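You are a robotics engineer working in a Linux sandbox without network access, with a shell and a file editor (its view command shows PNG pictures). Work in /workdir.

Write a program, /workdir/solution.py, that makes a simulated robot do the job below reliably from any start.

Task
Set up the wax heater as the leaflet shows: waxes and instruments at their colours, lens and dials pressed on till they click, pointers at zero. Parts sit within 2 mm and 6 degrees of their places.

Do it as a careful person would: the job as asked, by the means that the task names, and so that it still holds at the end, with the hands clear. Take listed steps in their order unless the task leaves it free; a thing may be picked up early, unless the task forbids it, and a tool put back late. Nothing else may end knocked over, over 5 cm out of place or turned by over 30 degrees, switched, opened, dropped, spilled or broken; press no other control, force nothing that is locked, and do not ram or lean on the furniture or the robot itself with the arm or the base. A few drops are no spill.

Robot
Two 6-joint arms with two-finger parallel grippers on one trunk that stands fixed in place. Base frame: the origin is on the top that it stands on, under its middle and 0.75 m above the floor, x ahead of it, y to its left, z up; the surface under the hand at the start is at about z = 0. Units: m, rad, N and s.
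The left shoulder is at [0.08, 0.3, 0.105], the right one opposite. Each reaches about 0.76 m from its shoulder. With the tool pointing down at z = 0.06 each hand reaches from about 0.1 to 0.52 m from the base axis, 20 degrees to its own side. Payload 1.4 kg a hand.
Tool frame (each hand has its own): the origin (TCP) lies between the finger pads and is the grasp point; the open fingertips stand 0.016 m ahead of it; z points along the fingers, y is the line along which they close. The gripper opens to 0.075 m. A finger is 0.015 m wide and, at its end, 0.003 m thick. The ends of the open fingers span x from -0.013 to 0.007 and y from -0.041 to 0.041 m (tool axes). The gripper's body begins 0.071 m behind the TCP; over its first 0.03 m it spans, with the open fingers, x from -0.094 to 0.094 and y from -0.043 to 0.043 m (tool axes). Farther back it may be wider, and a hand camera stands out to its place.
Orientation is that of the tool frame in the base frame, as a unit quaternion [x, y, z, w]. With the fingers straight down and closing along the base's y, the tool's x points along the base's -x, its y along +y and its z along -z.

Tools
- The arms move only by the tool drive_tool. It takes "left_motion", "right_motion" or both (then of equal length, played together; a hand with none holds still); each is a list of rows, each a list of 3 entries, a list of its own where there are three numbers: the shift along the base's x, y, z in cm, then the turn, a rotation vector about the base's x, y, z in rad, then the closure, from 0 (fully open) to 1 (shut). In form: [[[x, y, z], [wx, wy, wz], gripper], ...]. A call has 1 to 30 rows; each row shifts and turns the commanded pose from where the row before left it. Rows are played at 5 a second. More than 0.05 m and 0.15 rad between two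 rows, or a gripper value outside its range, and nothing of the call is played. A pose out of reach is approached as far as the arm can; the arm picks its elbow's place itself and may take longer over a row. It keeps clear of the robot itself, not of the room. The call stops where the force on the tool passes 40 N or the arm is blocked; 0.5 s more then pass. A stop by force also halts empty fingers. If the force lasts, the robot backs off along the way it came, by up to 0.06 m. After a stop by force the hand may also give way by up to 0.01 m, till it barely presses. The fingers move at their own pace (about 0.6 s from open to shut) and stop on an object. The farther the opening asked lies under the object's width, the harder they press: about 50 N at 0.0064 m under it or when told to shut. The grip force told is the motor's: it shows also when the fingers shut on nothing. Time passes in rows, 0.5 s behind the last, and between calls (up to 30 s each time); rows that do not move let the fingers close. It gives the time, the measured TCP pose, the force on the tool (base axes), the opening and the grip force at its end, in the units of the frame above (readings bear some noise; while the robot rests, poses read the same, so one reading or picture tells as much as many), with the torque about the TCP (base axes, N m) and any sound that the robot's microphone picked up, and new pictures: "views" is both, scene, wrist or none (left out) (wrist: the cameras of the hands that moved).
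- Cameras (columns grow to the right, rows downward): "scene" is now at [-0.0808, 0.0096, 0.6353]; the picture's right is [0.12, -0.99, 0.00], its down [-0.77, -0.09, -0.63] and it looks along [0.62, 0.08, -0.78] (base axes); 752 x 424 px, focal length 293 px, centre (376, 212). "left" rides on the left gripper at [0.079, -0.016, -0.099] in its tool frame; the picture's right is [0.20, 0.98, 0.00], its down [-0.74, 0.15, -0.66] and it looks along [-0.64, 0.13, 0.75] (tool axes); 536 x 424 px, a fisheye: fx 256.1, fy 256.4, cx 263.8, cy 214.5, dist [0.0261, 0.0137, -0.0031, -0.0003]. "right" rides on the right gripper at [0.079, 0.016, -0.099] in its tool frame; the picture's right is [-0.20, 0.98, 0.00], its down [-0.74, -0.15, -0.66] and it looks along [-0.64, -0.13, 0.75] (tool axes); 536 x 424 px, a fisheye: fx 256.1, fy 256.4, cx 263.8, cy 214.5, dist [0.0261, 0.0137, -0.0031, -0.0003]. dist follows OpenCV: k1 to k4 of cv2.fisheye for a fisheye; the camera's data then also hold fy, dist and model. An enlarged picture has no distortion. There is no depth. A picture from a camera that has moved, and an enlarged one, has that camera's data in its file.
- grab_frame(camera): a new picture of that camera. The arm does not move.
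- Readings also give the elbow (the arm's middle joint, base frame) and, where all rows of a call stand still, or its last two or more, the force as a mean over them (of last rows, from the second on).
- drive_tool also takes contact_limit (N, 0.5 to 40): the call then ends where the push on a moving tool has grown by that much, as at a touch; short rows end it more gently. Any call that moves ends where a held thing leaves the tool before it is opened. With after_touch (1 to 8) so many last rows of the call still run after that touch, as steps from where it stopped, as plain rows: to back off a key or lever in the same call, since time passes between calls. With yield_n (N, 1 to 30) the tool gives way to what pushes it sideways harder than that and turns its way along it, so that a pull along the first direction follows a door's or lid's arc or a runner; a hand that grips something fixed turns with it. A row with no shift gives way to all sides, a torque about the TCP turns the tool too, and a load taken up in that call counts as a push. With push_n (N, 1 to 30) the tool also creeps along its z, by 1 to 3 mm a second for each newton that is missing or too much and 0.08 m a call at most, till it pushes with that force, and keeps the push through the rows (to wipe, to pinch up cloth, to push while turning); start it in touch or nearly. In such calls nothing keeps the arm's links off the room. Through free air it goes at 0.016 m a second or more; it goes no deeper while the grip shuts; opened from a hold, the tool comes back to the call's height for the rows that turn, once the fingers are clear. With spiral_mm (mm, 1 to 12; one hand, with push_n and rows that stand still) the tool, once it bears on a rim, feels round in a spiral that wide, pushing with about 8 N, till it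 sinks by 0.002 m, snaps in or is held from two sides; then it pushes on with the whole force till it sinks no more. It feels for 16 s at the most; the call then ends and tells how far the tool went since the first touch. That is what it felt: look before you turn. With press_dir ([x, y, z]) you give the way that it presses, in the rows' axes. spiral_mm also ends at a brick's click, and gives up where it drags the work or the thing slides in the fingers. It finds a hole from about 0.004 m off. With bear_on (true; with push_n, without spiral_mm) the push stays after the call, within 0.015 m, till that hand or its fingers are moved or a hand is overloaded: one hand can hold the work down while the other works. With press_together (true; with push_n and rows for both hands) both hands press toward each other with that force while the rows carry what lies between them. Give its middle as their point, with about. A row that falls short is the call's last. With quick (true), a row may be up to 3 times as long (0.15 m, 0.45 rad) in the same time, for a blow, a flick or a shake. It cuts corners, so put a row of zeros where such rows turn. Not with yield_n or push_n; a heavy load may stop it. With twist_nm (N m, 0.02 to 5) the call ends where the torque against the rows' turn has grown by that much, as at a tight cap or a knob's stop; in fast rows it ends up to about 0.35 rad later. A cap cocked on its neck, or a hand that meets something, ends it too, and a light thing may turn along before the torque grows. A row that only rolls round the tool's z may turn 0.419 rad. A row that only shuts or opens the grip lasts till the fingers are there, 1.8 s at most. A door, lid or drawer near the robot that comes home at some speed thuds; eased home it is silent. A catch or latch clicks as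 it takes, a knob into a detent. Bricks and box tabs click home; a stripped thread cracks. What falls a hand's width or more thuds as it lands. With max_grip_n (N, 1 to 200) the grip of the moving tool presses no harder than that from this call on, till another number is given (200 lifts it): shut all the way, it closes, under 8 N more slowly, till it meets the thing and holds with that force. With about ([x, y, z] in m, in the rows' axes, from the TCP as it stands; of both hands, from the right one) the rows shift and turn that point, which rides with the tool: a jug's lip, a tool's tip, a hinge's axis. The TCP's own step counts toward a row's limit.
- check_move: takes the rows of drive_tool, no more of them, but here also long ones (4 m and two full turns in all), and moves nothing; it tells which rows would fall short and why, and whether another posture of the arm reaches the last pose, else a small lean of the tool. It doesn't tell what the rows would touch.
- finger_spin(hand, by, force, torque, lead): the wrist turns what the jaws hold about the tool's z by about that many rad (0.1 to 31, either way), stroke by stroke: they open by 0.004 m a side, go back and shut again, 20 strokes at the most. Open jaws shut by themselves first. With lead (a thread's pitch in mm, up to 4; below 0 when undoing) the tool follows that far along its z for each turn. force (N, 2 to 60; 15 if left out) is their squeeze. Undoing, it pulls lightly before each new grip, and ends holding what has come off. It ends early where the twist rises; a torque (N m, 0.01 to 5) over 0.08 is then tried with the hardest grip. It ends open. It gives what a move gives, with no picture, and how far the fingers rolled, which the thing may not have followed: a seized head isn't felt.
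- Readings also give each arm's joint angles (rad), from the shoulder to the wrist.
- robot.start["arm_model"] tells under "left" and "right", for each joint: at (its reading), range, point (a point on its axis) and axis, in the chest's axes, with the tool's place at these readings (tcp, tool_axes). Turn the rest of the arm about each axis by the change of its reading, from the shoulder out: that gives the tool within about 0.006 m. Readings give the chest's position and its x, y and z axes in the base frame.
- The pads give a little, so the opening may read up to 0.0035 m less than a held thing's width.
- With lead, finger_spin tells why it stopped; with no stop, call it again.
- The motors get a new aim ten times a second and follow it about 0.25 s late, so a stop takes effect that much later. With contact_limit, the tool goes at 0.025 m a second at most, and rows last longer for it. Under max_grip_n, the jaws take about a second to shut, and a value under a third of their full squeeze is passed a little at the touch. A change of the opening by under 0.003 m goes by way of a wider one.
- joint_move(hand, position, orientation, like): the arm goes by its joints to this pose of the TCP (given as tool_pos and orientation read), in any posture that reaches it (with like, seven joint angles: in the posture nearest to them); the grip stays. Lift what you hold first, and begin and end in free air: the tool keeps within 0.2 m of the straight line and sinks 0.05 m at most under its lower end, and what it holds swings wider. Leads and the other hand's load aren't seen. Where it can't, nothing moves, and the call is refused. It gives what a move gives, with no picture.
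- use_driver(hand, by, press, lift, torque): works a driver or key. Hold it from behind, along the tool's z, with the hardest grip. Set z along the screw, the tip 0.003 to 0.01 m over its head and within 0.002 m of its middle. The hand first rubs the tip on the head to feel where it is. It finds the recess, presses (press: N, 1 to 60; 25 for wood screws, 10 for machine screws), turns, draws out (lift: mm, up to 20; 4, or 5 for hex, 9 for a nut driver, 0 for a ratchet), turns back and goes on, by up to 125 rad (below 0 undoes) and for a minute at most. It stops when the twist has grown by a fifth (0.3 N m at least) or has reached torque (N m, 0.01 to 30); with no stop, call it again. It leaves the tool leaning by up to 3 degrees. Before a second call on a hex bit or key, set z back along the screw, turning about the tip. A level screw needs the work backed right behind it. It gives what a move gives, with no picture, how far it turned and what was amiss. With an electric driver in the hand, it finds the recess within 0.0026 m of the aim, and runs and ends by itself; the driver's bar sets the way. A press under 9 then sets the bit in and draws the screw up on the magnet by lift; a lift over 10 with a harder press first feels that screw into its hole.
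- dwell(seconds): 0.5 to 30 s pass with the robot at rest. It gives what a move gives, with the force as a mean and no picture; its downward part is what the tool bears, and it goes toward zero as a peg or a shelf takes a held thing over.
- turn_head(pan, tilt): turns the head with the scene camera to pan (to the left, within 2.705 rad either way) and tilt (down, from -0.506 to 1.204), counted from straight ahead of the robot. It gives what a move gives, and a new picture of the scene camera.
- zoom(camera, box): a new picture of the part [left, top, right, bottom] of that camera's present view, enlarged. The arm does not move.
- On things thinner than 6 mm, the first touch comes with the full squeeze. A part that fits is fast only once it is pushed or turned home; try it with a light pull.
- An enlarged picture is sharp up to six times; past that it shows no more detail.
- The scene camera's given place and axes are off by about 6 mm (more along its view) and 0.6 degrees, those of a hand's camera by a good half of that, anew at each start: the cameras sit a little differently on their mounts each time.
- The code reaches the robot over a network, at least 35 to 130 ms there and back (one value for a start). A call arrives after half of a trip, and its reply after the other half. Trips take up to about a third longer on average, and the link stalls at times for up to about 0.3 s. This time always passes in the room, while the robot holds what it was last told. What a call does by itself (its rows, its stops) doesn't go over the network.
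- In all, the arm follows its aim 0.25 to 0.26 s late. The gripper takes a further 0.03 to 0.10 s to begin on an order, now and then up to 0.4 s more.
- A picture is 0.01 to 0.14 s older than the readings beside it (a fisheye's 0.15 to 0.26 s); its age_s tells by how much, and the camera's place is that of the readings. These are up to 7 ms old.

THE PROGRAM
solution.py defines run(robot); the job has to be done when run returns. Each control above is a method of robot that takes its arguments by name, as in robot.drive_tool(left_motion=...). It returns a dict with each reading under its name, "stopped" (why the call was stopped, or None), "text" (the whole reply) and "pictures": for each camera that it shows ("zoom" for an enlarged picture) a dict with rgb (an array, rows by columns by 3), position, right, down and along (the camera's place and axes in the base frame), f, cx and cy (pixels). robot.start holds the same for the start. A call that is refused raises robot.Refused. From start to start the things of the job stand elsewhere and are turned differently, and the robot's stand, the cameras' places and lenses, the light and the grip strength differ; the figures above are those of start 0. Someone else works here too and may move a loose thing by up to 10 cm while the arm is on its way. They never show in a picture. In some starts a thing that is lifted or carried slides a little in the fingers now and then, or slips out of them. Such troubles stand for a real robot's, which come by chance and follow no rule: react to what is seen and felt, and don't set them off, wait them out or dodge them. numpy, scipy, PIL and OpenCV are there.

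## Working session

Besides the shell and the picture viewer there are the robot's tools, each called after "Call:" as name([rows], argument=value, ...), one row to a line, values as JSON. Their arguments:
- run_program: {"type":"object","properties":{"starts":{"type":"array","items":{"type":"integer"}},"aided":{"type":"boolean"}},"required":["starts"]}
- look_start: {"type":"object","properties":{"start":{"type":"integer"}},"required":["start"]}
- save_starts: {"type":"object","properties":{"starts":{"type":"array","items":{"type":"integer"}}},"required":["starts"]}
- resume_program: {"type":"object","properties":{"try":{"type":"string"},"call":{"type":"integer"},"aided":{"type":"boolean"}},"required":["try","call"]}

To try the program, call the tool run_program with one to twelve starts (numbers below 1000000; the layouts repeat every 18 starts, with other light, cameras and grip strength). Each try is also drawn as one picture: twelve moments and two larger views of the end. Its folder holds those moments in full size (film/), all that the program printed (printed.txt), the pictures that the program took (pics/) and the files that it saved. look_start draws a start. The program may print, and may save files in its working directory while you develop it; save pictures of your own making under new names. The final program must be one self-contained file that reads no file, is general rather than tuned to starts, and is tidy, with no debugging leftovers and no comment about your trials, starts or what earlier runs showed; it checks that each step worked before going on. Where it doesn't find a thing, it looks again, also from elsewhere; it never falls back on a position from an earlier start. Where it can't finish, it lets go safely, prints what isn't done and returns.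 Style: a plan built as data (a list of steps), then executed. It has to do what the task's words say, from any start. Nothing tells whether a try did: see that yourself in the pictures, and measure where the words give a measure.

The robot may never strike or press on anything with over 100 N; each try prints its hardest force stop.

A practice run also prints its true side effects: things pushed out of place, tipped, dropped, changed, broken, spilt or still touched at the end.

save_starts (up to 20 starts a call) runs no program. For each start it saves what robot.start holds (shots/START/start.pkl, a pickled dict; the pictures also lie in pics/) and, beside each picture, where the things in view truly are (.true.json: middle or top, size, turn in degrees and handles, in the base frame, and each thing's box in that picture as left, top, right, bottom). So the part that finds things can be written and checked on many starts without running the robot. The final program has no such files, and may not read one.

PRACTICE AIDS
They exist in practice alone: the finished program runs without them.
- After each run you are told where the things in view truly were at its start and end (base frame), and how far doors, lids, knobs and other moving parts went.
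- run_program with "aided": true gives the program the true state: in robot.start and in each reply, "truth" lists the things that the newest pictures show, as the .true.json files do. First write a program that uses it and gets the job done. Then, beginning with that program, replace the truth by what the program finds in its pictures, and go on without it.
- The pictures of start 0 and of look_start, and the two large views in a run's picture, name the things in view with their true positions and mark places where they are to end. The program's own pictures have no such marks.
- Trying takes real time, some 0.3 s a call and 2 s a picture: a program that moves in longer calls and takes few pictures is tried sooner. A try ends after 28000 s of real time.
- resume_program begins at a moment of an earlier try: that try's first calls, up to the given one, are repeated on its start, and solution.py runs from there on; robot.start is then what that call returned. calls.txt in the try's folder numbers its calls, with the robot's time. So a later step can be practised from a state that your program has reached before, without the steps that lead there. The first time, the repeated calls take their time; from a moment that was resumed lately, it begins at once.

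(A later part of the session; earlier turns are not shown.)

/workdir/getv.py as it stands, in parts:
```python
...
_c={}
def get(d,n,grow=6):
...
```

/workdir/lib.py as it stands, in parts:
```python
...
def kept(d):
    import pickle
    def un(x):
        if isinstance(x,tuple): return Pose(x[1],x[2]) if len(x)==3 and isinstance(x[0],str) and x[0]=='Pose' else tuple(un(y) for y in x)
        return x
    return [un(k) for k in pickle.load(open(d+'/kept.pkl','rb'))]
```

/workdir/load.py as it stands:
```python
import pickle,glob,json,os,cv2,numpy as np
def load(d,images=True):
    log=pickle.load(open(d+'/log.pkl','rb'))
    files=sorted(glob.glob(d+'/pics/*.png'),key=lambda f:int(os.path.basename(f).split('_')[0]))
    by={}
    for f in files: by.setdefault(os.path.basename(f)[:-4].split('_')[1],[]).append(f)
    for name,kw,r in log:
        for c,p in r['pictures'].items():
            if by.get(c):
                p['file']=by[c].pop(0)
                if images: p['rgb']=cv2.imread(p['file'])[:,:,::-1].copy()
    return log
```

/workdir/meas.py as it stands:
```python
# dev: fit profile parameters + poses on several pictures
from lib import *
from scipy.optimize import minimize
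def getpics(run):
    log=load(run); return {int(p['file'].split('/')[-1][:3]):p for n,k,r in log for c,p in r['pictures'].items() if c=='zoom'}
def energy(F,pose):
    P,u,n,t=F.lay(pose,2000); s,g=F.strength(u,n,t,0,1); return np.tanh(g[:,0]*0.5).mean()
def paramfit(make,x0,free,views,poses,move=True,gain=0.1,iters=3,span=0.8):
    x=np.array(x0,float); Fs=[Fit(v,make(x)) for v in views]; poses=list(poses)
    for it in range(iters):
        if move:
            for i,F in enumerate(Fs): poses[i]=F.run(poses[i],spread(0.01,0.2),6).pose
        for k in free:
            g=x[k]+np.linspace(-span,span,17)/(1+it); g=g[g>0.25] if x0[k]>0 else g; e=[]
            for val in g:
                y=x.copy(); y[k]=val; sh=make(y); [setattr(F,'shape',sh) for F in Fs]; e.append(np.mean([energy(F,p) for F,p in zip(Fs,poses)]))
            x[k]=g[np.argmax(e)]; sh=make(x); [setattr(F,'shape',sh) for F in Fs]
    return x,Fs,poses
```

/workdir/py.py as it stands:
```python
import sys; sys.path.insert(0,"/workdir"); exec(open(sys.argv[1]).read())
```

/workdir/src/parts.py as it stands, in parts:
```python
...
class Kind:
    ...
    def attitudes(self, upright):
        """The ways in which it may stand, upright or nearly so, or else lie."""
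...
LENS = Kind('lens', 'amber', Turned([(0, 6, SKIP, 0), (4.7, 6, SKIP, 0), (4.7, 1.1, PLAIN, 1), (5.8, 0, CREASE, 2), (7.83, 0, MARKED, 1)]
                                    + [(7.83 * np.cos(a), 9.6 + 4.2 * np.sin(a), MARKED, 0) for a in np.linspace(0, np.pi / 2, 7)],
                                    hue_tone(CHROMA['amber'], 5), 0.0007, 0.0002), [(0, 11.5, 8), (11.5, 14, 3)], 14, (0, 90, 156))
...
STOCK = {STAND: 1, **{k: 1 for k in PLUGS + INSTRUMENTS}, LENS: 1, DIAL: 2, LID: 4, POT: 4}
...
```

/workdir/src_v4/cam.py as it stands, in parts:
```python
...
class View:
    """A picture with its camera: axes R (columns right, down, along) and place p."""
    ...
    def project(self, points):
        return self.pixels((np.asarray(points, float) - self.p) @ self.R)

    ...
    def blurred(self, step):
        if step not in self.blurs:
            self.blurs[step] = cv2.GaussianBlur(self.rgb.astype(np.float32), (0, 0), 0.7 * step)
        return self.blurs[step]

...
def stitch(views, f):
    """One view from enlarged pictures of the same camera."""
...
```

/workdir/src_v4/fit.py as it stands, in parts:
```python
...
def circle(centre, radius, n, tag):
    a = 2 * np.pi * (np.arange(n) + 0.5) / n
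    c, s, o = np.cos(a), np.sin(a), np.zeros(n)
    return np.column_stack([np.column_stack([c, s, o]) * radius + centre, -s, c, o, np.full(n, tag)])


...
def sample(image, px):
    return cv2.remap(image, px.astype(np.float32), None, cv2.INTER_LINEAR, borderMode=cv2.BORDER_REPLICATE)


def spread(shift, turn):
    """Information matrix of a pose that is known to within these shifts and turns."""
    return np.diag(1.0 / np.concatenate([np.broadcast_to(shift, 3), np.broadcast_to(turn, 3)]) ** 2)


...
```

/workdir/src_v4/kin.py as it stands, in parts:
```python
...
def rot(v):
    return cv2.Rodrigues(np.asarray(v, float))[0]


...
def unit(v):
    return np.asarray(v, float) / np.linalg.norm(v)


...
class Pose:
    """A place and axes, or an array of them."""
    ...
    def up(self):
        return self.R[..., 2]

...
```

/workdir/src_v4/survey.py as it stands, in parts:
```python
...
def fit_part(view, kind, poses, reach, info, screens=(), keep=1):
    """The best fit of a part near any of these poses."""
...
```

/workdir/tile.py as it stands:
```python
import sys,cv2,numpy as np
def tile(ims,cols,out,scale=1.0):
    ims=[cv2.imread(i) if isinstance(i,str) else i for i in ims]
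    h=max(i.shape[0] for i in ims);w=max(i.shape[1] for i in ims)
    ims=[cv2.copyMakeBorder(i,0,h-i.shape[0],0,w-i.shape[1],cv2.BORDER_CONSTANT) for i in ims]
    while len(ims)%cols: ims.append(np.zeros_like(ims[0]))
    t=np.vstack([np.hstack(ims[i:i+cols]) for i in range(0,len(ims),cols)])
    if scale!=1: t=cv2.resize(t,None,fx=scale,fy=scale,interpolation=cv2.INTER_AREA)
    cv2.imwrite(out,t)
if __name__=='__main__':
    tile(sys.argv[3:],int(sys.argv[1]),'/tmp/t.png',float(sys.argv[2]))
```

```bash
cd /workdir; cat ev.py; cat show.py; cat getv.py; cat lib.py; ls runs/017_start32; grep -n "" runs/017_start32/out.txt | awk -F'[][]' '$2>=330 && $2<=620' | cut -c1-170 | cut -d: -f2- | grep -v settle | head -120
```

```text
# usage: ev.py RUN a b : out.txt lines and calls between call numbers
import sys,re,pickle
d='runs/'+sys.argv[1]; a,b=int(sys.argv[2]),int(sys.argv[3])
for l in open(d+'/out.txt'):
    m=re.match(r'\[(\d+)\]',l)
    if m and a<=int(m[1])<=b and ('settle' not in l or len(sys.argv)>4): print(re.sub(r'\s+',' ',l)[:int(sys.argv[5]) if len(sys.argv)>5 else 150])
if len(sys.argv)>4 and 'c' in sys.argv[4]:
    L=pickle.load(open(d+'/log.pkl','rb'))
    for n in range(a,min(b+1,len(L))):
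        name,k,r=L[n]; h='right' if 'right_motion' in k else 'left'
        if name!='zoom': print(n,name,h,len(k.get(h+'_motion',[])),r.get(h+'_tool_pos'),r.get(h+'_wrist_force'),r.get(h+'_grip_width'),r.get('heard',''),[l[-130:] for l in r['text'].split('\n') if 'reach,' in l or 'short' in l or 'stopped' in l])
# usage: py.py show.py DIR COLS SCALE call... : zoom pictures of these calls with the kept fit drawn (suffix r = raw)
from lib import *
d=sys.argv[1] if '/' in sys.argv[1] else 'runs/'+sys.argv[1]
log=load(d,False); K=kept(d); ims=[]
for a in sys.argv[4:]:
    n=int(a.rstrip('r')); pic=dict(list(log[n][2]['pictures'].values())[0]); pic['rgb']=cv2.imread(pic['file'])[:,:,::-1].copy()
    v=View(pic); im=v.rgb[:,:,::-1].copy()
    for k in K:
        if k[0]==n and k[1] in('locate','hold','inspect','fit') and not a.endswith('r'):
            kind=list(STOCK)[k[3]] if k[3]>=0 else None; v.p,v.R=k[5].p,k[5].R
            pose={'locate':lambda:k[4],'fit':lambda:k[4],'hold':lambda:k[6]@k[4],'inspect':lambda:k[6]}[k[1]]()
            im=draw(Fit(v,HeaterShape() if kind is None else kind.whole if k[1]=='hold' else kind.shape),pose,1,im)
    if im.shape[1]!=536 or im.shape[0]!=536: im=cv2.resize(im,(536,536*im.shape[0]//im.shape[1])); im=np.pad(im,((0,536-im.shape[0]),(0,0),(0,0)))
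    cv2.putText(im,a,(5,30),0,1,(0,0,255),2); ims.append(im)
tile(ims,int(sys.argv[2]),'/tmp/t.png',float(sys.argv[3]))
from meas import *
_c={}
def get(d,n,grow=6):
    d=d if '/' in d else 'runs/'+d
    if d not in _c: _c[d]=load(d,False),kept(d)
    log,K=_c[d]
    pic=dict(list(log[n][2]['pictures'].values())[0]); pic['rgb']=cv2.imread(pic['file'])[:,:,::-1].copy(); v=View(pic)
    k=[k for k in K if k[0]==n and k[1] in('locate','hold','inspect','fit')][0]; v.p,v.R=k[5].p,k[5].R
    v.mask=v.blank(); v.k=k
    if k[1]=='hold':
        v.tool=k[6]; w=[r[k[2]+'_grip_width'] for a,b,r in log[:n] if k[2]+'_grip_width' in r][-1]; v.width=w
        for f in Fingers(w).both: v.paint(v.mask,k[6]@f.rings.reshape(-1,3),grow)
    return v,(k[6]@k[4] if k[1]=='hold' else k[6] if k[1]=='inspect' else k[4])
def profile(v,pose,R=22,H=(-5,27),s=24,gain=1):
    e=pose.inv@v.p; side=unit(np.cross(Z,e))
    r,z=np.meshgrid(np.arange(-R*s,R*s)/s,np.arange(H[1]*s,H[0]*s,-1)/s)
    im=sample(v.rgb,v.project(pose@((r[...,None]*side+z[...,None]*Z)/1000)))[:,:,::-1].astype(float)
    im=np.clip((im-np.median(im))*gain+128 if gain>1 else im,0,255).astype(np.uint8).copy()
    for a in range(-R,R+1):
        for b in range(H[0],H[1]+1): cv2.circle(im,((a+R)*s,(H[1]-b)*s),2 if a%5==0 and b%5==0 else 0,(0,0,255),-1)
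    return im
import sys,os
sys.path.insert(0,'/workdir')
from load import load
from tile import tile
for f in 'kin cam fit turned shapes parts survey space arm plan motion sight job'.split():
    if os.path.exists(f'/workdir/src/{f}.py'): exec(compile(open(f'/workdir/src/{f}.py').read(),f'/workdir/src/{f}.py','exec'))
np.set_printoptions(precision=4,suppress=True,linewidth=170)
def draw(fit,pose=None,scale=1,im=None,col=(0,255,0),rad=6):
    if im is None: im=cv2.resize(fit.view.rgb[:,:,::-1],None,fx=scale,fy=scale,interpolation=cv2.INTER_CUBIC).copy()
    P,u,n,t=fit.lay(pose or fit.pose,2000)
    for a in u: cv2.circle(im,tuple(np.round(((a+.5)*scale-.5)*8).astype(int)),rad,col,-1,cv2.LINE_AA,3)
    return im
def pano(d):
    log=load(d if '/' in str(d) else f'/workdir/runs/008_start{d}')
    return stitch([View(r['pictures']['zoom']) for a,k,r in log if a=='zoom' and k['camera']=='scene'][:6],900),log
def say(*a): pass
def keep(*a): pass
def kept(d):
    import pickle
    def un(x):
        if isinstance(x,tuple): return Pose(x[1],x[2]) if len(x)==3 and isinstance(x[0],str) and x[0]=='Pose' else tuple(un(y) for y in x)
        return x
    return [un(k) for k in pickle.load(open(d+'/kept.pkl','rb'))]
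calls.txt
film
film.png
kept.pkl
log.pkl
out.txt
pics
printed.txt
solution.py
[332]   mat 0.711 [ 0.2  1.2  0.  -0.3  0.3  0.2]
[332]   locate lid 0.626 [ 1.   2.1 -0.5] 1 True
[332]   mat 0.718 [ 0.   0.1  0.  -0.3  0.3  0.2]
[335]   gripped 13.6 21.7
[338]   hold 0.765 [-0.7  0.   0.9 -0.5  8.8  0.1] 13.6
[339]   heater 0.873 0.682 [-0.6  0.6  0.1 -0.7 -3.9  1.5]
[341]   heater 0.871 0.69 [ 0.7 -0.1  0.3 -1.4 -8.3  0. ]
[343]   down [-0.1  0.2  9.3  1.4 -0.   2.5] [-0.4, -0.4, -1.1] 
[344]   down [ 0.7 -0.4 -0.   2.  -6.   0.7] [1.6, -0.1, 1.2] 
[348]   heater 0.877 0.714 [-1.3 -0.4  0.1  1.   1.3 -2. ]
[349]   seated lid on the green wax 0.67 1 0.482 [-0.1  0.1 -0. ]
[349] STEP lens on the lamp 574
[349]  move right 3.86 last [ 205.6 -490.5    2.8] 16 [14, 10]
[352]   mat 0.991 [-0.7  0.  -0.   0.2 -0.  -6.3]
[352]   locate lens 0.705 [-2.5  0.6  3.3] 0.921 False
[352]   mat 0.992 [-0.   0.  -0.   0.  -0.  -0.4]
[354]   mat 0.995 [-0.3  0.  -0.   0.  -0.  -0.1]
[354]   locate lens 0.788 [-1.7  1.1  0.5] -0.923 True
[354]   mat 0.996 [-0.4  0.  -0.   0.  -0.  -1.1]
[354]  move right 23 relay [ 199.2 -489.2   14. ] 16 [26, 20]
[356]   mat 0.94 [ 0.  -0.   0.  -0.1  0.   9.2]
[356]   locate lens 0.937 [-1.7 -1.4 -1.4] 0.995 True
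[356]   mat 0.941 [-0.1  0.  -0.  -0.  -0.   0.6]
[356]  move right 3.71 last [ 200.1 -490.1    0. ] 16 [0, 0]
[358]   mat 0.977 [-0.2  0.  -0.   0.2 -0.  -7.5]
[358]   locate lens 0.831 [0.5 0.  3.2] -0.913 True
[358]   mat 0.977 [-0.3  0.  -0.   0.  -0.  -0.8]
[358]  move right 24.3 relay [ 198.9 -489.3   14. ] 16 [16, 30]
[360]   mat 0.966 [-0.1  0.  -0.  -0.1  0.   7.5]
[360]   locate lens 0.855 [ 0.3 -0.5 -8.9] 0.991 True
[360]   mat 0.967 [-0.1  0.  -0.  -0.  -0.   0.4]
[360]  move right 3.71 last [ 200.  -489.1    0. ] 16 [0, 0]
[362]   mat 0.983 [ 0.1 -0.   0.   0.2 -0.  -8. ]
[362]   locate lens 0.827 [ 0.6 -0.7  2.4] -0.912 True
[362]   mat 0.984 [-0.2  0.  -0.   0.  -0.  -0.8]
[362]  move right 24.6 relay [ 198.7 -488.9   14. ] 16 [16, 30]
[362] TROUBLE the lens does not stay in place
[362] STEP lens on the lamp 634
[362]  move right 24.6 relay [ 198.7 -488.9   14. ] 16 [16, 30]
[364]   mat 0.962 [ 0.6 -0.   0.  -0.1  0.   8.1]
[364]   locate lens 0.881 [ 0.2 -1.2 -6.6] 0.992 True
[364]   mat 0.963 [-0.1  0.  -0.  -0.  -0.   0.4]
[364]  move right 3.71 last [ 200.2 -489.8    0. ] 16 [0, 0]
[366]   locate lens 0.66 [1.  1.5 3.9] 0.866 False
[366]  move right 4.1 last [ 204.4 -488.     3.9] 16 [20, 10]
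[368]   mat 0.906 [ 2.5 -0.  -0.  -0.   0.  -3.2]
[368]   locate lens 0.677 [ 0.6 -0.2 -1.8] 0.906 False
[368]   mat 0.906 [-0.  0.  0. -0.  0. -0.]
[370]   mat 0.92 [ 0.9  0.  -0.   0.   0.   6.3]
[370]   locate lens 0.787 [ 2.9  0.9 -0.7] -0.916 True
[370]   mat 0.919 [ 0.1  0.  -0.   0.   0.   0.2]
[370]  move right 23.4 relay [ 201.8 -487.9   14. ] 16 [26, 20]
[373]   mat 0.963 [-3.3 -0.  -0.   0.  -0.  -0.2]
[373]   locate lens 0.79 [-3.7 -0.3  2.8] -0.931 True
[373]   mat 0.959 [ 0.2  0.   0.   0.   0.  -0.1]
[377]   gripped 15 39
[380]   hold 0.827 [ 1.6  0.4 -3.2  3.5 14.7  5. ] 15
[384] STEP lens on the lamp 732
[384]  move right 11.8 last [ 266.4 -535.6   15.9] 16 [50, 40]
[387]   mat 0.998 [ -0.3   0.   -0.    0.6  -0.  -12.7]
[387]   locate lens 0.587 [-9.1 -2.8 -2.4] 0.00353 True
[387]   mat 0.997 [ 0.6 -0.   0.  -0.   0.   0.3]
[387]  move right 18.4 relay [ 254.6 -541.1   15.9] 16 [0, 0]
[389]   mat 0.997 [-0.   0.  -0.  -0.2  0.  10.3]
[389]   locate lens 0.487 [ 3.9  0.3 -5.9] 0.0293 True
[391]   mat 0.997 [-1.1  0.  -0.   0.1 -0.  -2.9]
[391]   locate lens 0.94 [1.9 0.3 0.5] 1 True
[391]   mat 0.997 [-0.   0.  -0.   0.  -0.  -0.1]
[391]  move right 3.74 last [ 250.6 -542.9    8. ] 16 [0, 0]
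[393]   mat 0.787 [ 2.7 -0.  -0.   0.1 -0.   2.6]
[393]   locate lens 0.728 [-2.2 -0.9  0.3] 1 True
[393]   mat 0.872 [ 0. -0. -0. -0. -0. -0.]
[396]   gripped 14.7 42.3
[400]   hold 0.926 [ 2.  -0.3 -1.7 24.3  1.8  0.2] 14.7
[401]   heater 0.825 0.775 [  1.    0.8  -0.2 -15.2   8.8   7.2]
[403]   heater 0.823 0.823 [  0.7  -0.8  -0.4 -15.5   7.9  -4.6]
[405]   down [-0.1 -0.6  8.9 -1.9  3.  -2.3] [-1.4, -1.3, -0.7] 
[406]   down [  0.9   0.2   8.1   2.  -12.   -1.8] [0.4, 1.3, 6.8] 
[407]   down [ 0.9  0.3  7.8  5.5 -9.4 -3.6] [-1.3, -1.3, 5.1] 
[410]   hold 0.877 [ 2.4 -0.2 -2.5 13.1  0.2  0. ] 14.7
[411]   heater 0.811 0.775 [ -0.5  -0.1  -0.4 -13.1   7.5   1.6]
[413]   heater 0.821 0.817 [  0.7   0.3  -0.5 -12.7   5.7  -1.8]
[414]   down [ 0.7 -1.1  9.5 -0.8 -1.9  0.7] [-1.1, 1.3, 0.2] 
[415]   down [  1.9  -1.    8.3   3.8 -15.3   1.1] [-0.4, 2.6, 8.9] 
[416]   down [  1.8  -0.5   8.3   8.3 -15.3   1.2] [0.6, 1.0, 7.3] 
[419]   hold 0.893 [ 2.2 -0.3 -2.  21.1  0.6  0.1] 14.7
[420]   heater 0.814 0.77 [ -0.8  -0.2  -0.3 -10.5   6.3   1.1]
[422]   heater 0.827 0.817 [ 0.5  0.4 -0.3 -9.6  4.  -0.4]
[426]   down [-0.6  1.1  8.9  2.  -2.2 -4.3] [-0.3, -0.3, -0.6] 
[427]   down [ 0.7  1.2  8.   1.2 -8.5 -4.1] [1.1, 1.8, 8.7] 
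[428]   down [ 0.7  2.1  7.7  3.1 -9.1 -8.6] [0.7, 0.8, 7.6] 
[431]   hold 0.883 [ 2.5 -0.1 -2.6  4.5 -0.4  0. ] 14.7
[432]   heater 0.82 0.763 [-0.3 -0.9 -0.3 -9.   6.4 -1.3]
[434]   heater 0.805 0.737 [ 0.6  1.  -0.3 -8.1  3.5  1.1]
[435]   down [ 0.8  0.8  9.5  0.6  1.2 -2.4] [0.6, -0.1, 1.0] 
[436]   down [ 1.9  0.3  8.4  2.6 -8.7 -5.7] [0.6, 1.7, 7.8] 
[437]   down [  1.9   1.2   8.1   7.1 -13.   -3.7] [-0.8, -1.3, 7.1] 
[440]   hold 0.891 [ 2.3 -0.3 -2.3 23.2  0.8  0.1] 14.7
[441]   heater 0.818 0.768 [-0.4 -1.  -0.4 -6.4  4.3 -1.4]
[443]   heater 0.824 0.823 [ 0.4  0.7 -0.3 -8.   2.7  1.1]
[444]   down [-1.1 -0.7  8.8 -1.2 -3.5 -1.3] [1.2, 0.1, 0.5] 
[445]   down [ 0.2 -0.7  7.6 -0.3 -6.2 -3.1] [-0.6, 1.2, 7.3] 
[446]   down [-0.2  0.5  7.9 -0.2 -6.1  1.4] [-1.5, -0.2, 7.2] 
[449]   hold 0.878 [ 2.5 -0.1 -2.6  6.3  0.  -0. ] 14.7
[450]   heater 0.812 0.77 [-0.6 -0.7 -0.3 -6.4  4.  -0.7]
[452]   heater 0.81 0.739 [ 0.5  0.9 -0.6 -6.   2.3  0.4]
[454]   down [ 1.2 -2.3  9.4 -0.3 -2.3 -0. ] [0.2, -1.0, 0.4] 
[455]   down [ 2.2 -2.2  8.5  0.6 -4.9 -4.4] [-1.0, -0.5, 8.7] 
[456]   down [ 2.3 -2.4  8.6  5.1 -9.4 -4.2] [-1.5, -0.7, 6.7] 
[459]   hold 0.898 [ 2.1 -0.4 -2.  25.8 -0.5 -0.1] 14.7
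[460]   heater 0.825 0.768 [-0.4  0.3 -0.1 -5.4  2.4  2.9]
[462]   heater 0.825 0.844 [ 0.3  0.2 -0.3 -6.   2.5 -1. ]
[463]   down [-1.6  2.3  8.7 -0.3  2.9  1. ] [0.2, 0.5, 0.1] 
[464]   down [-0.2  2.1  7.8 -0.2 -6.  -3.2] [1.1, 2.0, 6.9] 
[465]   down [-0.4  3.3  7.8  4.3 -5.8 -3.1] [0.7, -0.1, 7.0] 
[468]   hold 0.866 [ 1.8 -0.4 -1.6 19.7  1.7  0.2] 14.7
[472] STEP lens on the lamp 872
[473]  move right 3.74 last [ 221.9 -199.4    0. ] 16 [0, 0]
[477]   locate lens 0.736 [ 2.6 -2.  -2.7] 1 True
[481]   gripped 14.7 38.4
```

```bash
cd /workdir; python3 py.py show.py 017_start32 4 0.7 352r 354r 356r 358r 380r 387r 389r 391r 393r 400r 477r 484r 2>&1 | tail -3
```

```text
    log=pickle.load(open(d+'/log.pkl','rb'))
                    ~~~~^^^^^^^^^^^^^^^^^^^
FileNotFoundError: [Errno 2] No such file or directory: 'runs/show.py/log.pkl'
```

View /tmp/t.png

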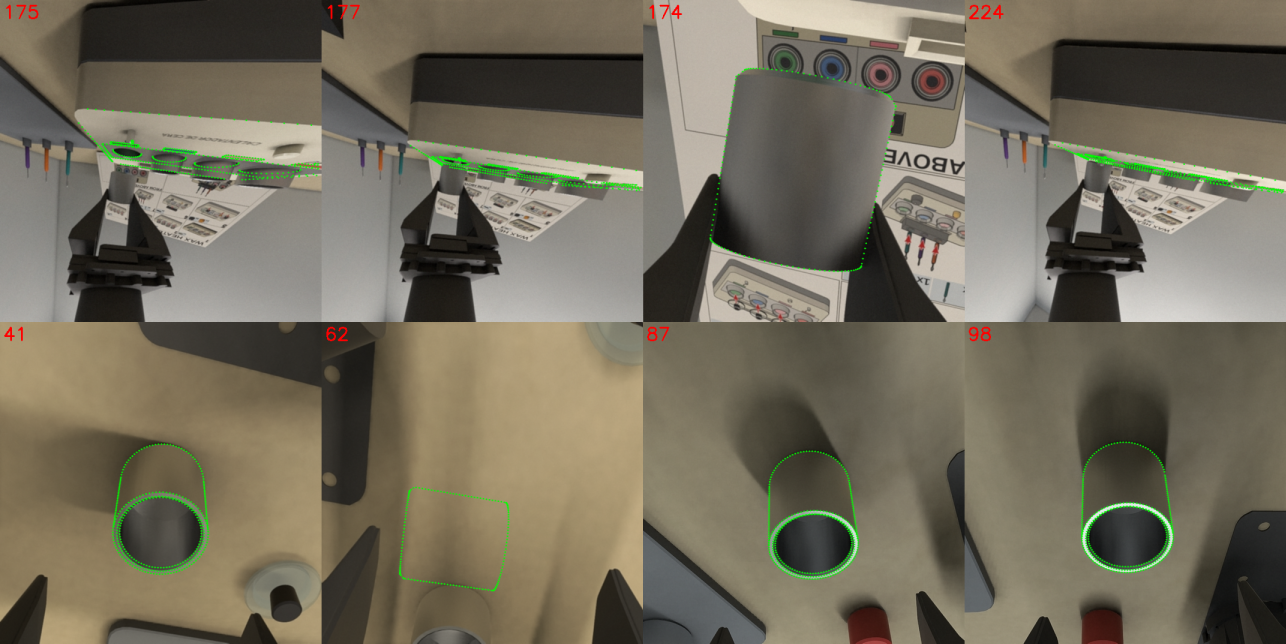

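```bash
cd /workdir; python3 show.py 017_start32 4 0.6 352r 354r 356r 358r 380r 387r 389r 391r 393r 400r 477r 468r 2>&1 | tail -3
```

```text
(no output)
```

View /tmp/t.png

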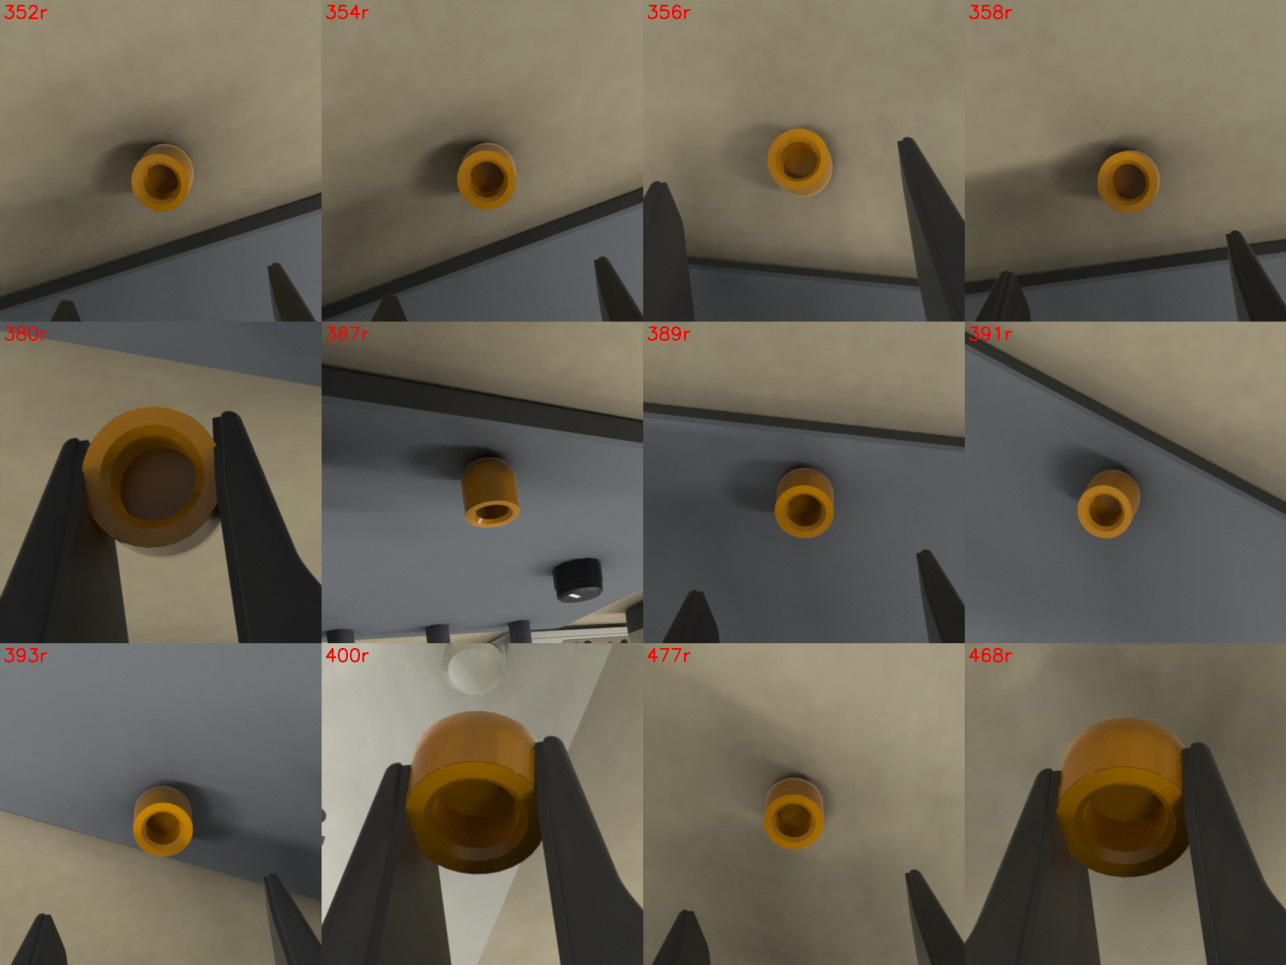

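```bash
cd /workdir; cat > t_lens.py <<'EOF'
from getv import *
import glob
rows=[]; ims=[]
for d in sorted(glob.glob('runs/01[4-7]_*')):
    try: K=kept(d)
    except Exception as e: continue
    ks=[k for k in K if k[1]=='locate' and list(STOCK)[k[3]] is LENS]
    for k in ks[:1]:
        v,pose=get(d,k[0])
        c=v.project((pose@LENS.middle)[None])[0].astype(int)
        im=np.pad(v.rgb,((100,100),(100,100),(0,0)))[c[1]+20:c[1]+180,c[0]+20:c[0]+180,::-1].copy()
        cv2.putText(im,'%s %d'%(d[5:].replace('_start','/'),k[0]),(2,12),0,.45,(0,0,255),1); cv2.putText(im,'%.2f %.2f'%(k[6],pose.up[2]),(2,155),0,.45,(0,0,255),1)
        ims.append(im)
    _c.clear() if '_c' in dir() else None
tile(ims,8,'/tmp/t.png',1.0)
EOF
python3 t_lens.py; python3 ev.py 017_start35 30 330 | cut -c1-260 | grep -v "heater\|mat \|down" | head -70
```

```text
[35] calibrated right [ 0.2 1.4 3.3 7. 4.1 27.2] [ 3. -0.5 -1.8 -2.8 -10.3 0. ] [ 0.3 -0.2 1.3] [0. 0.] 
[37] sweep [360. 40. 10.] 
[42] sweep [100. 400. 10.] pot:0.69(120,422,1.0) 
[42] STEP pot in the red well 100 
[43] move left 1.71 last [281.2 334.8 8.4] 36 [0, 0] 
[47] locate pot 0.885 [-1.3 0.8 -1.1] 1 True 
[51] gripped 34.9 17.8 
[54] hold 0.89 [ 0.9 0.1 -0.5 -5.3 1.3 0. ] 34.9 
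[66] seated pot in the red well 0.779 0.802 0.561 [-0.1 0.1 -0. ] 
[66] STEP pot in the pink well 139 
[66] move left 1.76 last [298.3 455. 8.2] 36 [0, 0] 
[70] locate pot 0.848 [-0.5 2.5 -0.2] 1 True 
[73] gripped 34.9 17.9 
[75] TROUBLE stopped in row 7 (left hand): the held thing left the tool; the commanded pose is now the measured one 
[75] STEP pot in the pink well 162 
[76] TROUBLE the pot is not in the hand 
[76] STEP pot in the pink well 163 
[85] survey [401. 164.3 0. ] stan:0.89(379,-147,1.0) inst:0.98(454,-110,1.0) inst:0.97(454,-180,1.0) inst:0.96(455,-40,1.0) lens:0.93(102,-43,1.0) plu
[88] seated pot in the red well 0.761 0.793 0.616 [ 0.1 0.3 -0. ] 
[90] sweep [360. 40. 10.] pot:0.68(392,34,-0.0) pot:0.64(426,34,-0.0) 
[92] sweep [400. 280. 10.] pot:0.73(366,106,0.8) pot:0.63(444,255,-0.1) 
[97] sweep [100. 400. 10.] pot:0.67(121,420,1.0) 
[101] sweep [460. 120. 56.] pot:0.64(465,56,0.8) 
[105] sweep [ 100. -360. 10.] 
[107] sweep [240. 220. 10.] pot:0.66(382,167,1.0) 
[110] sweep [160. 0. 10.] 
[113] sweep [ 480. -100. 10.] 
[116] sweep [320. 460. 10.] 
[120] sweep [ 40. 180. 10.] pot:0.56(-74,231,-0.2) 
[123] sweep [ 280. -160. 10.] pot:0.56(378,-124,-0.0) 
[127] sweep [ 60. -160. 10.] 
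[131] sweep [540. 460. 10.] 
[134] sweep [ 0. -360. 10.] 
[136] sweep [560. 240. 10.] pot:0.60(461,168,0.1) 
[138] sweep [560. 40. 10.] pot:0.65(426,35,0.0) 
[141] sweep [ 440. -320. 10.] 
[144] sweep [440. 640. 10.] 
[150] sweep [ 40. -420. 10.] 
[153] sweep [180. 620. 10.] 
[153] STEP pot in the pink well 407 
[153] move left 3.61 last [400. 668.1 -0.4] 36 [19, 19] 
[156] locate pot 0.898 [0.7 2. 3.4] 1 True 
[159] gripped 34.9 17.7 
[162] hold 0.926 [-0.3 -0.3 -1. 3.7 9.6 1.3] 34.9 
[174] seated pot in the pink well 0.843 0.82 0.18 [-0.7 1. -0. ] 
[174] STEP pot in the blue well 443 
[174] move left 5.05 last [365.4 116.4 42.2] 36 [7, 40] 
[177] locate pot 0.387 [-5.1 -3.3 10.9] 0.0199 True 
[179] locate pot 0.32 [-15.3 -5.7 6. ] 0.0261 False 
[179] TROUBLE no pot where it was seen 
[179] STEP pot in the blue well 453 
[187] survey [401.3 162. 0. ] stan:0.91(379,-147,1.0) inst:0.98(454,-110,1.0) inst:0.97(454,-180,1.0) inst:0.96(455,-40,1.0) lens:0.93(102,-43,1.0) pl
[190] seated pot in the red well 0.815 0.788 0.586 [-0. 0. -0.] 
[191] seated pot in the pink well 0.767 0.798 0.0699 [-0.1 0.2 -0. ] 
[193] sweep [400. 40. 10.] pot:0.69(359,34,-0.0) pot:0.68(401,34,-0.0) 
[195] sweep [440. 160. 56.] pot:0.74(404,137,-1.0) pot:0.60(449,166,-0.2) 
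[200] sweep [100. 400. 10.] pot:0.84(127,413,1.0) 
[200] STEP pot in the blue well 518 
[208] move left 3.56 last [127.2 413.5 1.5] 36 [9, 10] 
[211] locate pot 0.807 [-5.6 1.4 -0.7] 1 True 
[215] locate pot 0.834 [ 0.1 -0.4 0.3] 1 True 
[220] gripped 34.9 17.9 
[224] hold 0.93 [ 1.4 -0. -1.1 -3.6 4.2 -0.6] 34.9 
[238] seated pot in the blue well 0.877 0.801 0.598 [-0.3 0.2 -0. ] 
[238] STEP pot in the green well 568 
[240] locate pot 0.304 [-11.7 10.9 8.3] 0.943 False 
[240] TROUBLE no pot where it was seen 
[240] STEP pot in the green well 576 
[248] survey [401.3 161.4 0. ] stan:0.89(379,-147,1.0) inst:0.98(454,-110,1.0) inst:0.97(454,-180,1.0) inst:0.96(455,-40,1.0) lens:0.93(102,-43,1.0) p
[251] seated pot in the red well 0.88 0.806 0.237 [-1. -0.9 -0. ] 
```

View /tmp/t.png

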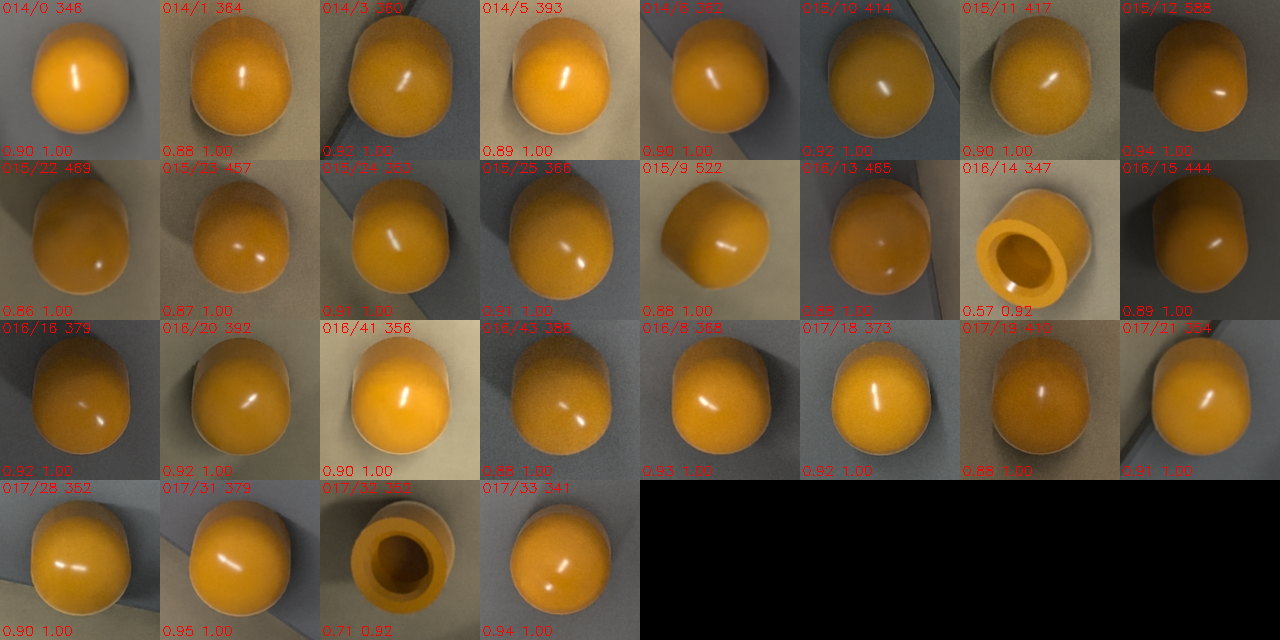

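```bash
cd /workdir; cat > t_lens.py <<'EOF'
from getv import *
import glob, getv
def ratio(view,pose,z):
    light=[np.median(sample(view.blurred(1),view.project(pose@circle(Z*z,r,16,0)[:,:3])[None])[0][:,0]) for r in (0.003,0.0066)]
    return light[0]/light[1]
for d in sorted(glob.glob('runs/01[4-7]_*')):
    try: K=kept(d)
    except Exception as e: continue
    ks=[k for k in K if k[1]=='locate' and list(STOCK)[k[3]] is LENS]
    over=d[-3:] in('t14','t32')
    out=[]
    for k in ks[:14 if over else 1]:
        v,pose=get(d,k[0]); v.cast=np.zeros(2)
        mid=pose@LENS.middle
        ups=fit_part(v,LENS,[Pose(mid-R@LENS.middle,R) for R in LENS.attitudes(True)],0.004,spread((0.03,0.03,0.004),0.1),(),2)
        if not over: print(d[5:],'%.2f'%ratio(v,ups.pose,0.0115),end='; '); continue
        Rs=[rot(Z*a)@rot(Y*b) for a in np.arange(8)*np.pi/4 for b in (2.4,2.75)]+[rot(Y*np.pi)]
        f=fit_part(v,LENS,[Pose(mid-R@LENS.middle,R) for R in Rs],0.004,spread((0.03,0.03,0.004),0.3),(),5)
        print('\n',d[5:],k[0],'up %.2f ratio %.2f'%(ups.score,ratio(v,ups.pose,0.0115)),'over %.2f ratio %.2f'%(f.score,ratio(v,f.pose,0)),'angle %.0f az %.0f'%(np.degrees(np.arccos(f.pose.up[2])),np.degrees(np.arctan2(f.pose.up[1],f.pose.up[0]))),'facing %.2f'%(unit(v.p-mid)@f.pose.up),end='')
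    getv._c.clear()
EOF
python3 t_lens.py
```

```text
014_start0 1.21; 014_start1 1.16; 014_start3 1.12; 014_start5 1.15; 014_start6 1.15; 015_start10 1.17; 015_start11 1.12; 015_start12 1.09; 015_start22 1.04; 015_start23 1.10; 015_start24 1.15; 015_start25 1.12; 015_start9 1.12; 016_start13 1.03; 
 016_start14 347 up 0.64 ratio 1.12 over 0.85 ratio 0.61 angle 157 az 5 facing -0.78
 016_start14 349 up 0.74 ratio 0.69 over 0.86 ratio 0.60 angle 157 az 5 facing -0.63
 016_start14 351 up 0.86 ratio 0.68 over 0.89 ratio 0.62 angle 156 az 4 facing -0.71
 016_start14 353 up 0.87 ratio 0.62 over 0.87 ratio 0.57 angle 157 az 2 facing -0.81
 016_start14 455 up 0.80 ratio 0.57 over 0.87 ratio 0.56 angle 178 az 176 facing -0.88
 016_start14 537 up 0.80 ratio 0.45 over 0.88 ratio 0.44 angle 179 az 177 facing -0.88
 016_start14 566 up 0.81 ratio 0.48 over 0.84 ratio 0.48 angle 178 az -172 facing -0.88
 016_start14 586 up 0.81 ratio 0.52 over 0.83 ratio 0.51 angle 178 az -174 facing -0.88
 016_start14 667 up 0.66 ratio 0.46 over 0.86 ratio 0.45 angle 178 az 177 facing -0.87
 016_start14 687 up 0.70 ratio 0.45 over 0.88 ratio 0.44 angle 178 az 179 facing -0.88
 016_start14 707 up 0.77 ratio 0.47 over 0.87 ratio 0.45 angle 178 az -179 facing -0.87
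 016_start14 727 up 0.90 ratio 0.55 over 0.86 ratio 0.45 angle 178 az 172 facing -0.87
 016_start14 731 up 0.77 ratio 0.52 over 0.83 ratio 0.47 angle 178 az 178 facing -0.88
 016_start14 751 up 0.79 ratio 0.54 over 0.84 ratio 0.56 angle 178 az -177 facing -0.87016_start15 1.06; 016_start16 1.11; 016_start20 1.12; 016_start41 1.12; 016_start43 1.09; 016_start8 1.13; 017_start18 1.22; 017_start19 1.11; 017_start21 1.08; 017_start28 1.17; 017_start31 1.20; 
 017_start32 352 up 0.91 ratio 0.46 over 0.87 ratio 0.41 angle 158 az 8 facing -0.93
 017_start32 354 up 0.92 ratio 0.44 over 0.88 ratio 0.40 angle 158 az 8 facing -0.97
 017_start32 356 up 0.96 ratio 0.53 over 0.87 ratio 0.54 angle 172 az -27 facing -1.00
 017_start32 358 up 0.99 ratio 0.39 over 0.93 ratio 0.37 angle 156 az -15 facing -1.00
 017_start32 360 up 0.71 ratio 0.57 over 0.86 ratio 0.56 angle 168 az -34 facing -1.00
 017_start32 362 up 0.90 ratio 0.41 over 0.92 ratio 0.39 angle 156 az -22 facing -1.00
 017_start32 364 up 0.88 ratio 0.60 over 0.83 ratio 0.57 angle 168 az -48 facing -1.00
 017_start32 366 up 0.86 ratio 0.65 over 0.88 ratio 0.59 angle 156 az 4 facing -0.72
 017_start32 368 up 0.88 ratio 0.62 over 0.88 ratio 0.57 angle 157 az 2 facing -0.81
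 017_start32 370 up 0.57 ratio 1.03 over 0.88 ratio 0.58 angle 156 az 3 facing -0.79
 017_start32 373 up 0.63 ratio 0.70 over 0.89 ratio 0.55 angle 159 az 4 facing -0.96
 017_start32 387 up 0.43 ratio 0.57 over 0.86 ratio 0.37 angle 179 az 108 facing -0.47
 017_start32 389 up 0.46 ratio 1.09 over 0.84 ratio 0.38 angle 179 az 167 facing -0.88
 017_start32 391 up 0.96 ratio 0.45 over 0.94 ratio 0.41 angle 179 az 164 facing -0.87017_start33 1.16; 
```

```bash
cd /workdir; grep "survey" runs/017_start35/out.txt | head -4 | sed 's/ \(stan\|inst\|lens\|plug\|dial\|lid\):[^ ]*//g'; cat > t_x.py <<'EOF'
from lib import *
d='runs/017_start35'
log=load(d)
zs=[n for n,(a,k,r) in enumerate(log) if a=='zoom' and k['camera']=='scene']
print(zs[:14])
v=stitch([View(log[n][2]['pictures']['zoom']) for n in zs[6:12]],900)
print(v.rgb.shape)
cv2.imwrite('/tmp/t.png',cv2.resize(v.rgb[:,:,::-1],None,fx=.62,fy=.62,interpolation=cv2.INTER_AREA))
EOF
python3 t_x.py
```

```text
[14] survey [400.8 163.5   0. ] pot:0.86(281,335,1.0) pot:0.86(298,455,1.0) pot:0.65(353,38,-0.0) pot:0.62(400,668,1.0)
[85] survey [401.  164.3   0. ] pot:0.64(400,38,-0.0) pot:0.63(346,37,-0.0) pot:0.60(400,668,1.0)
[187] survey [401.3 162.    0. ] pot:0.64(400,38,-0.0) pot:0.60(443,38,-0.0)
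[248] survey [401.3 161.4   0. ] pot:0.62(409,38,-0.0)
[9, 10, 11, 12, 13, 14, 80, 81, 82, 83, 84, 85, 182, 183]
(828, 2119, 3)
```

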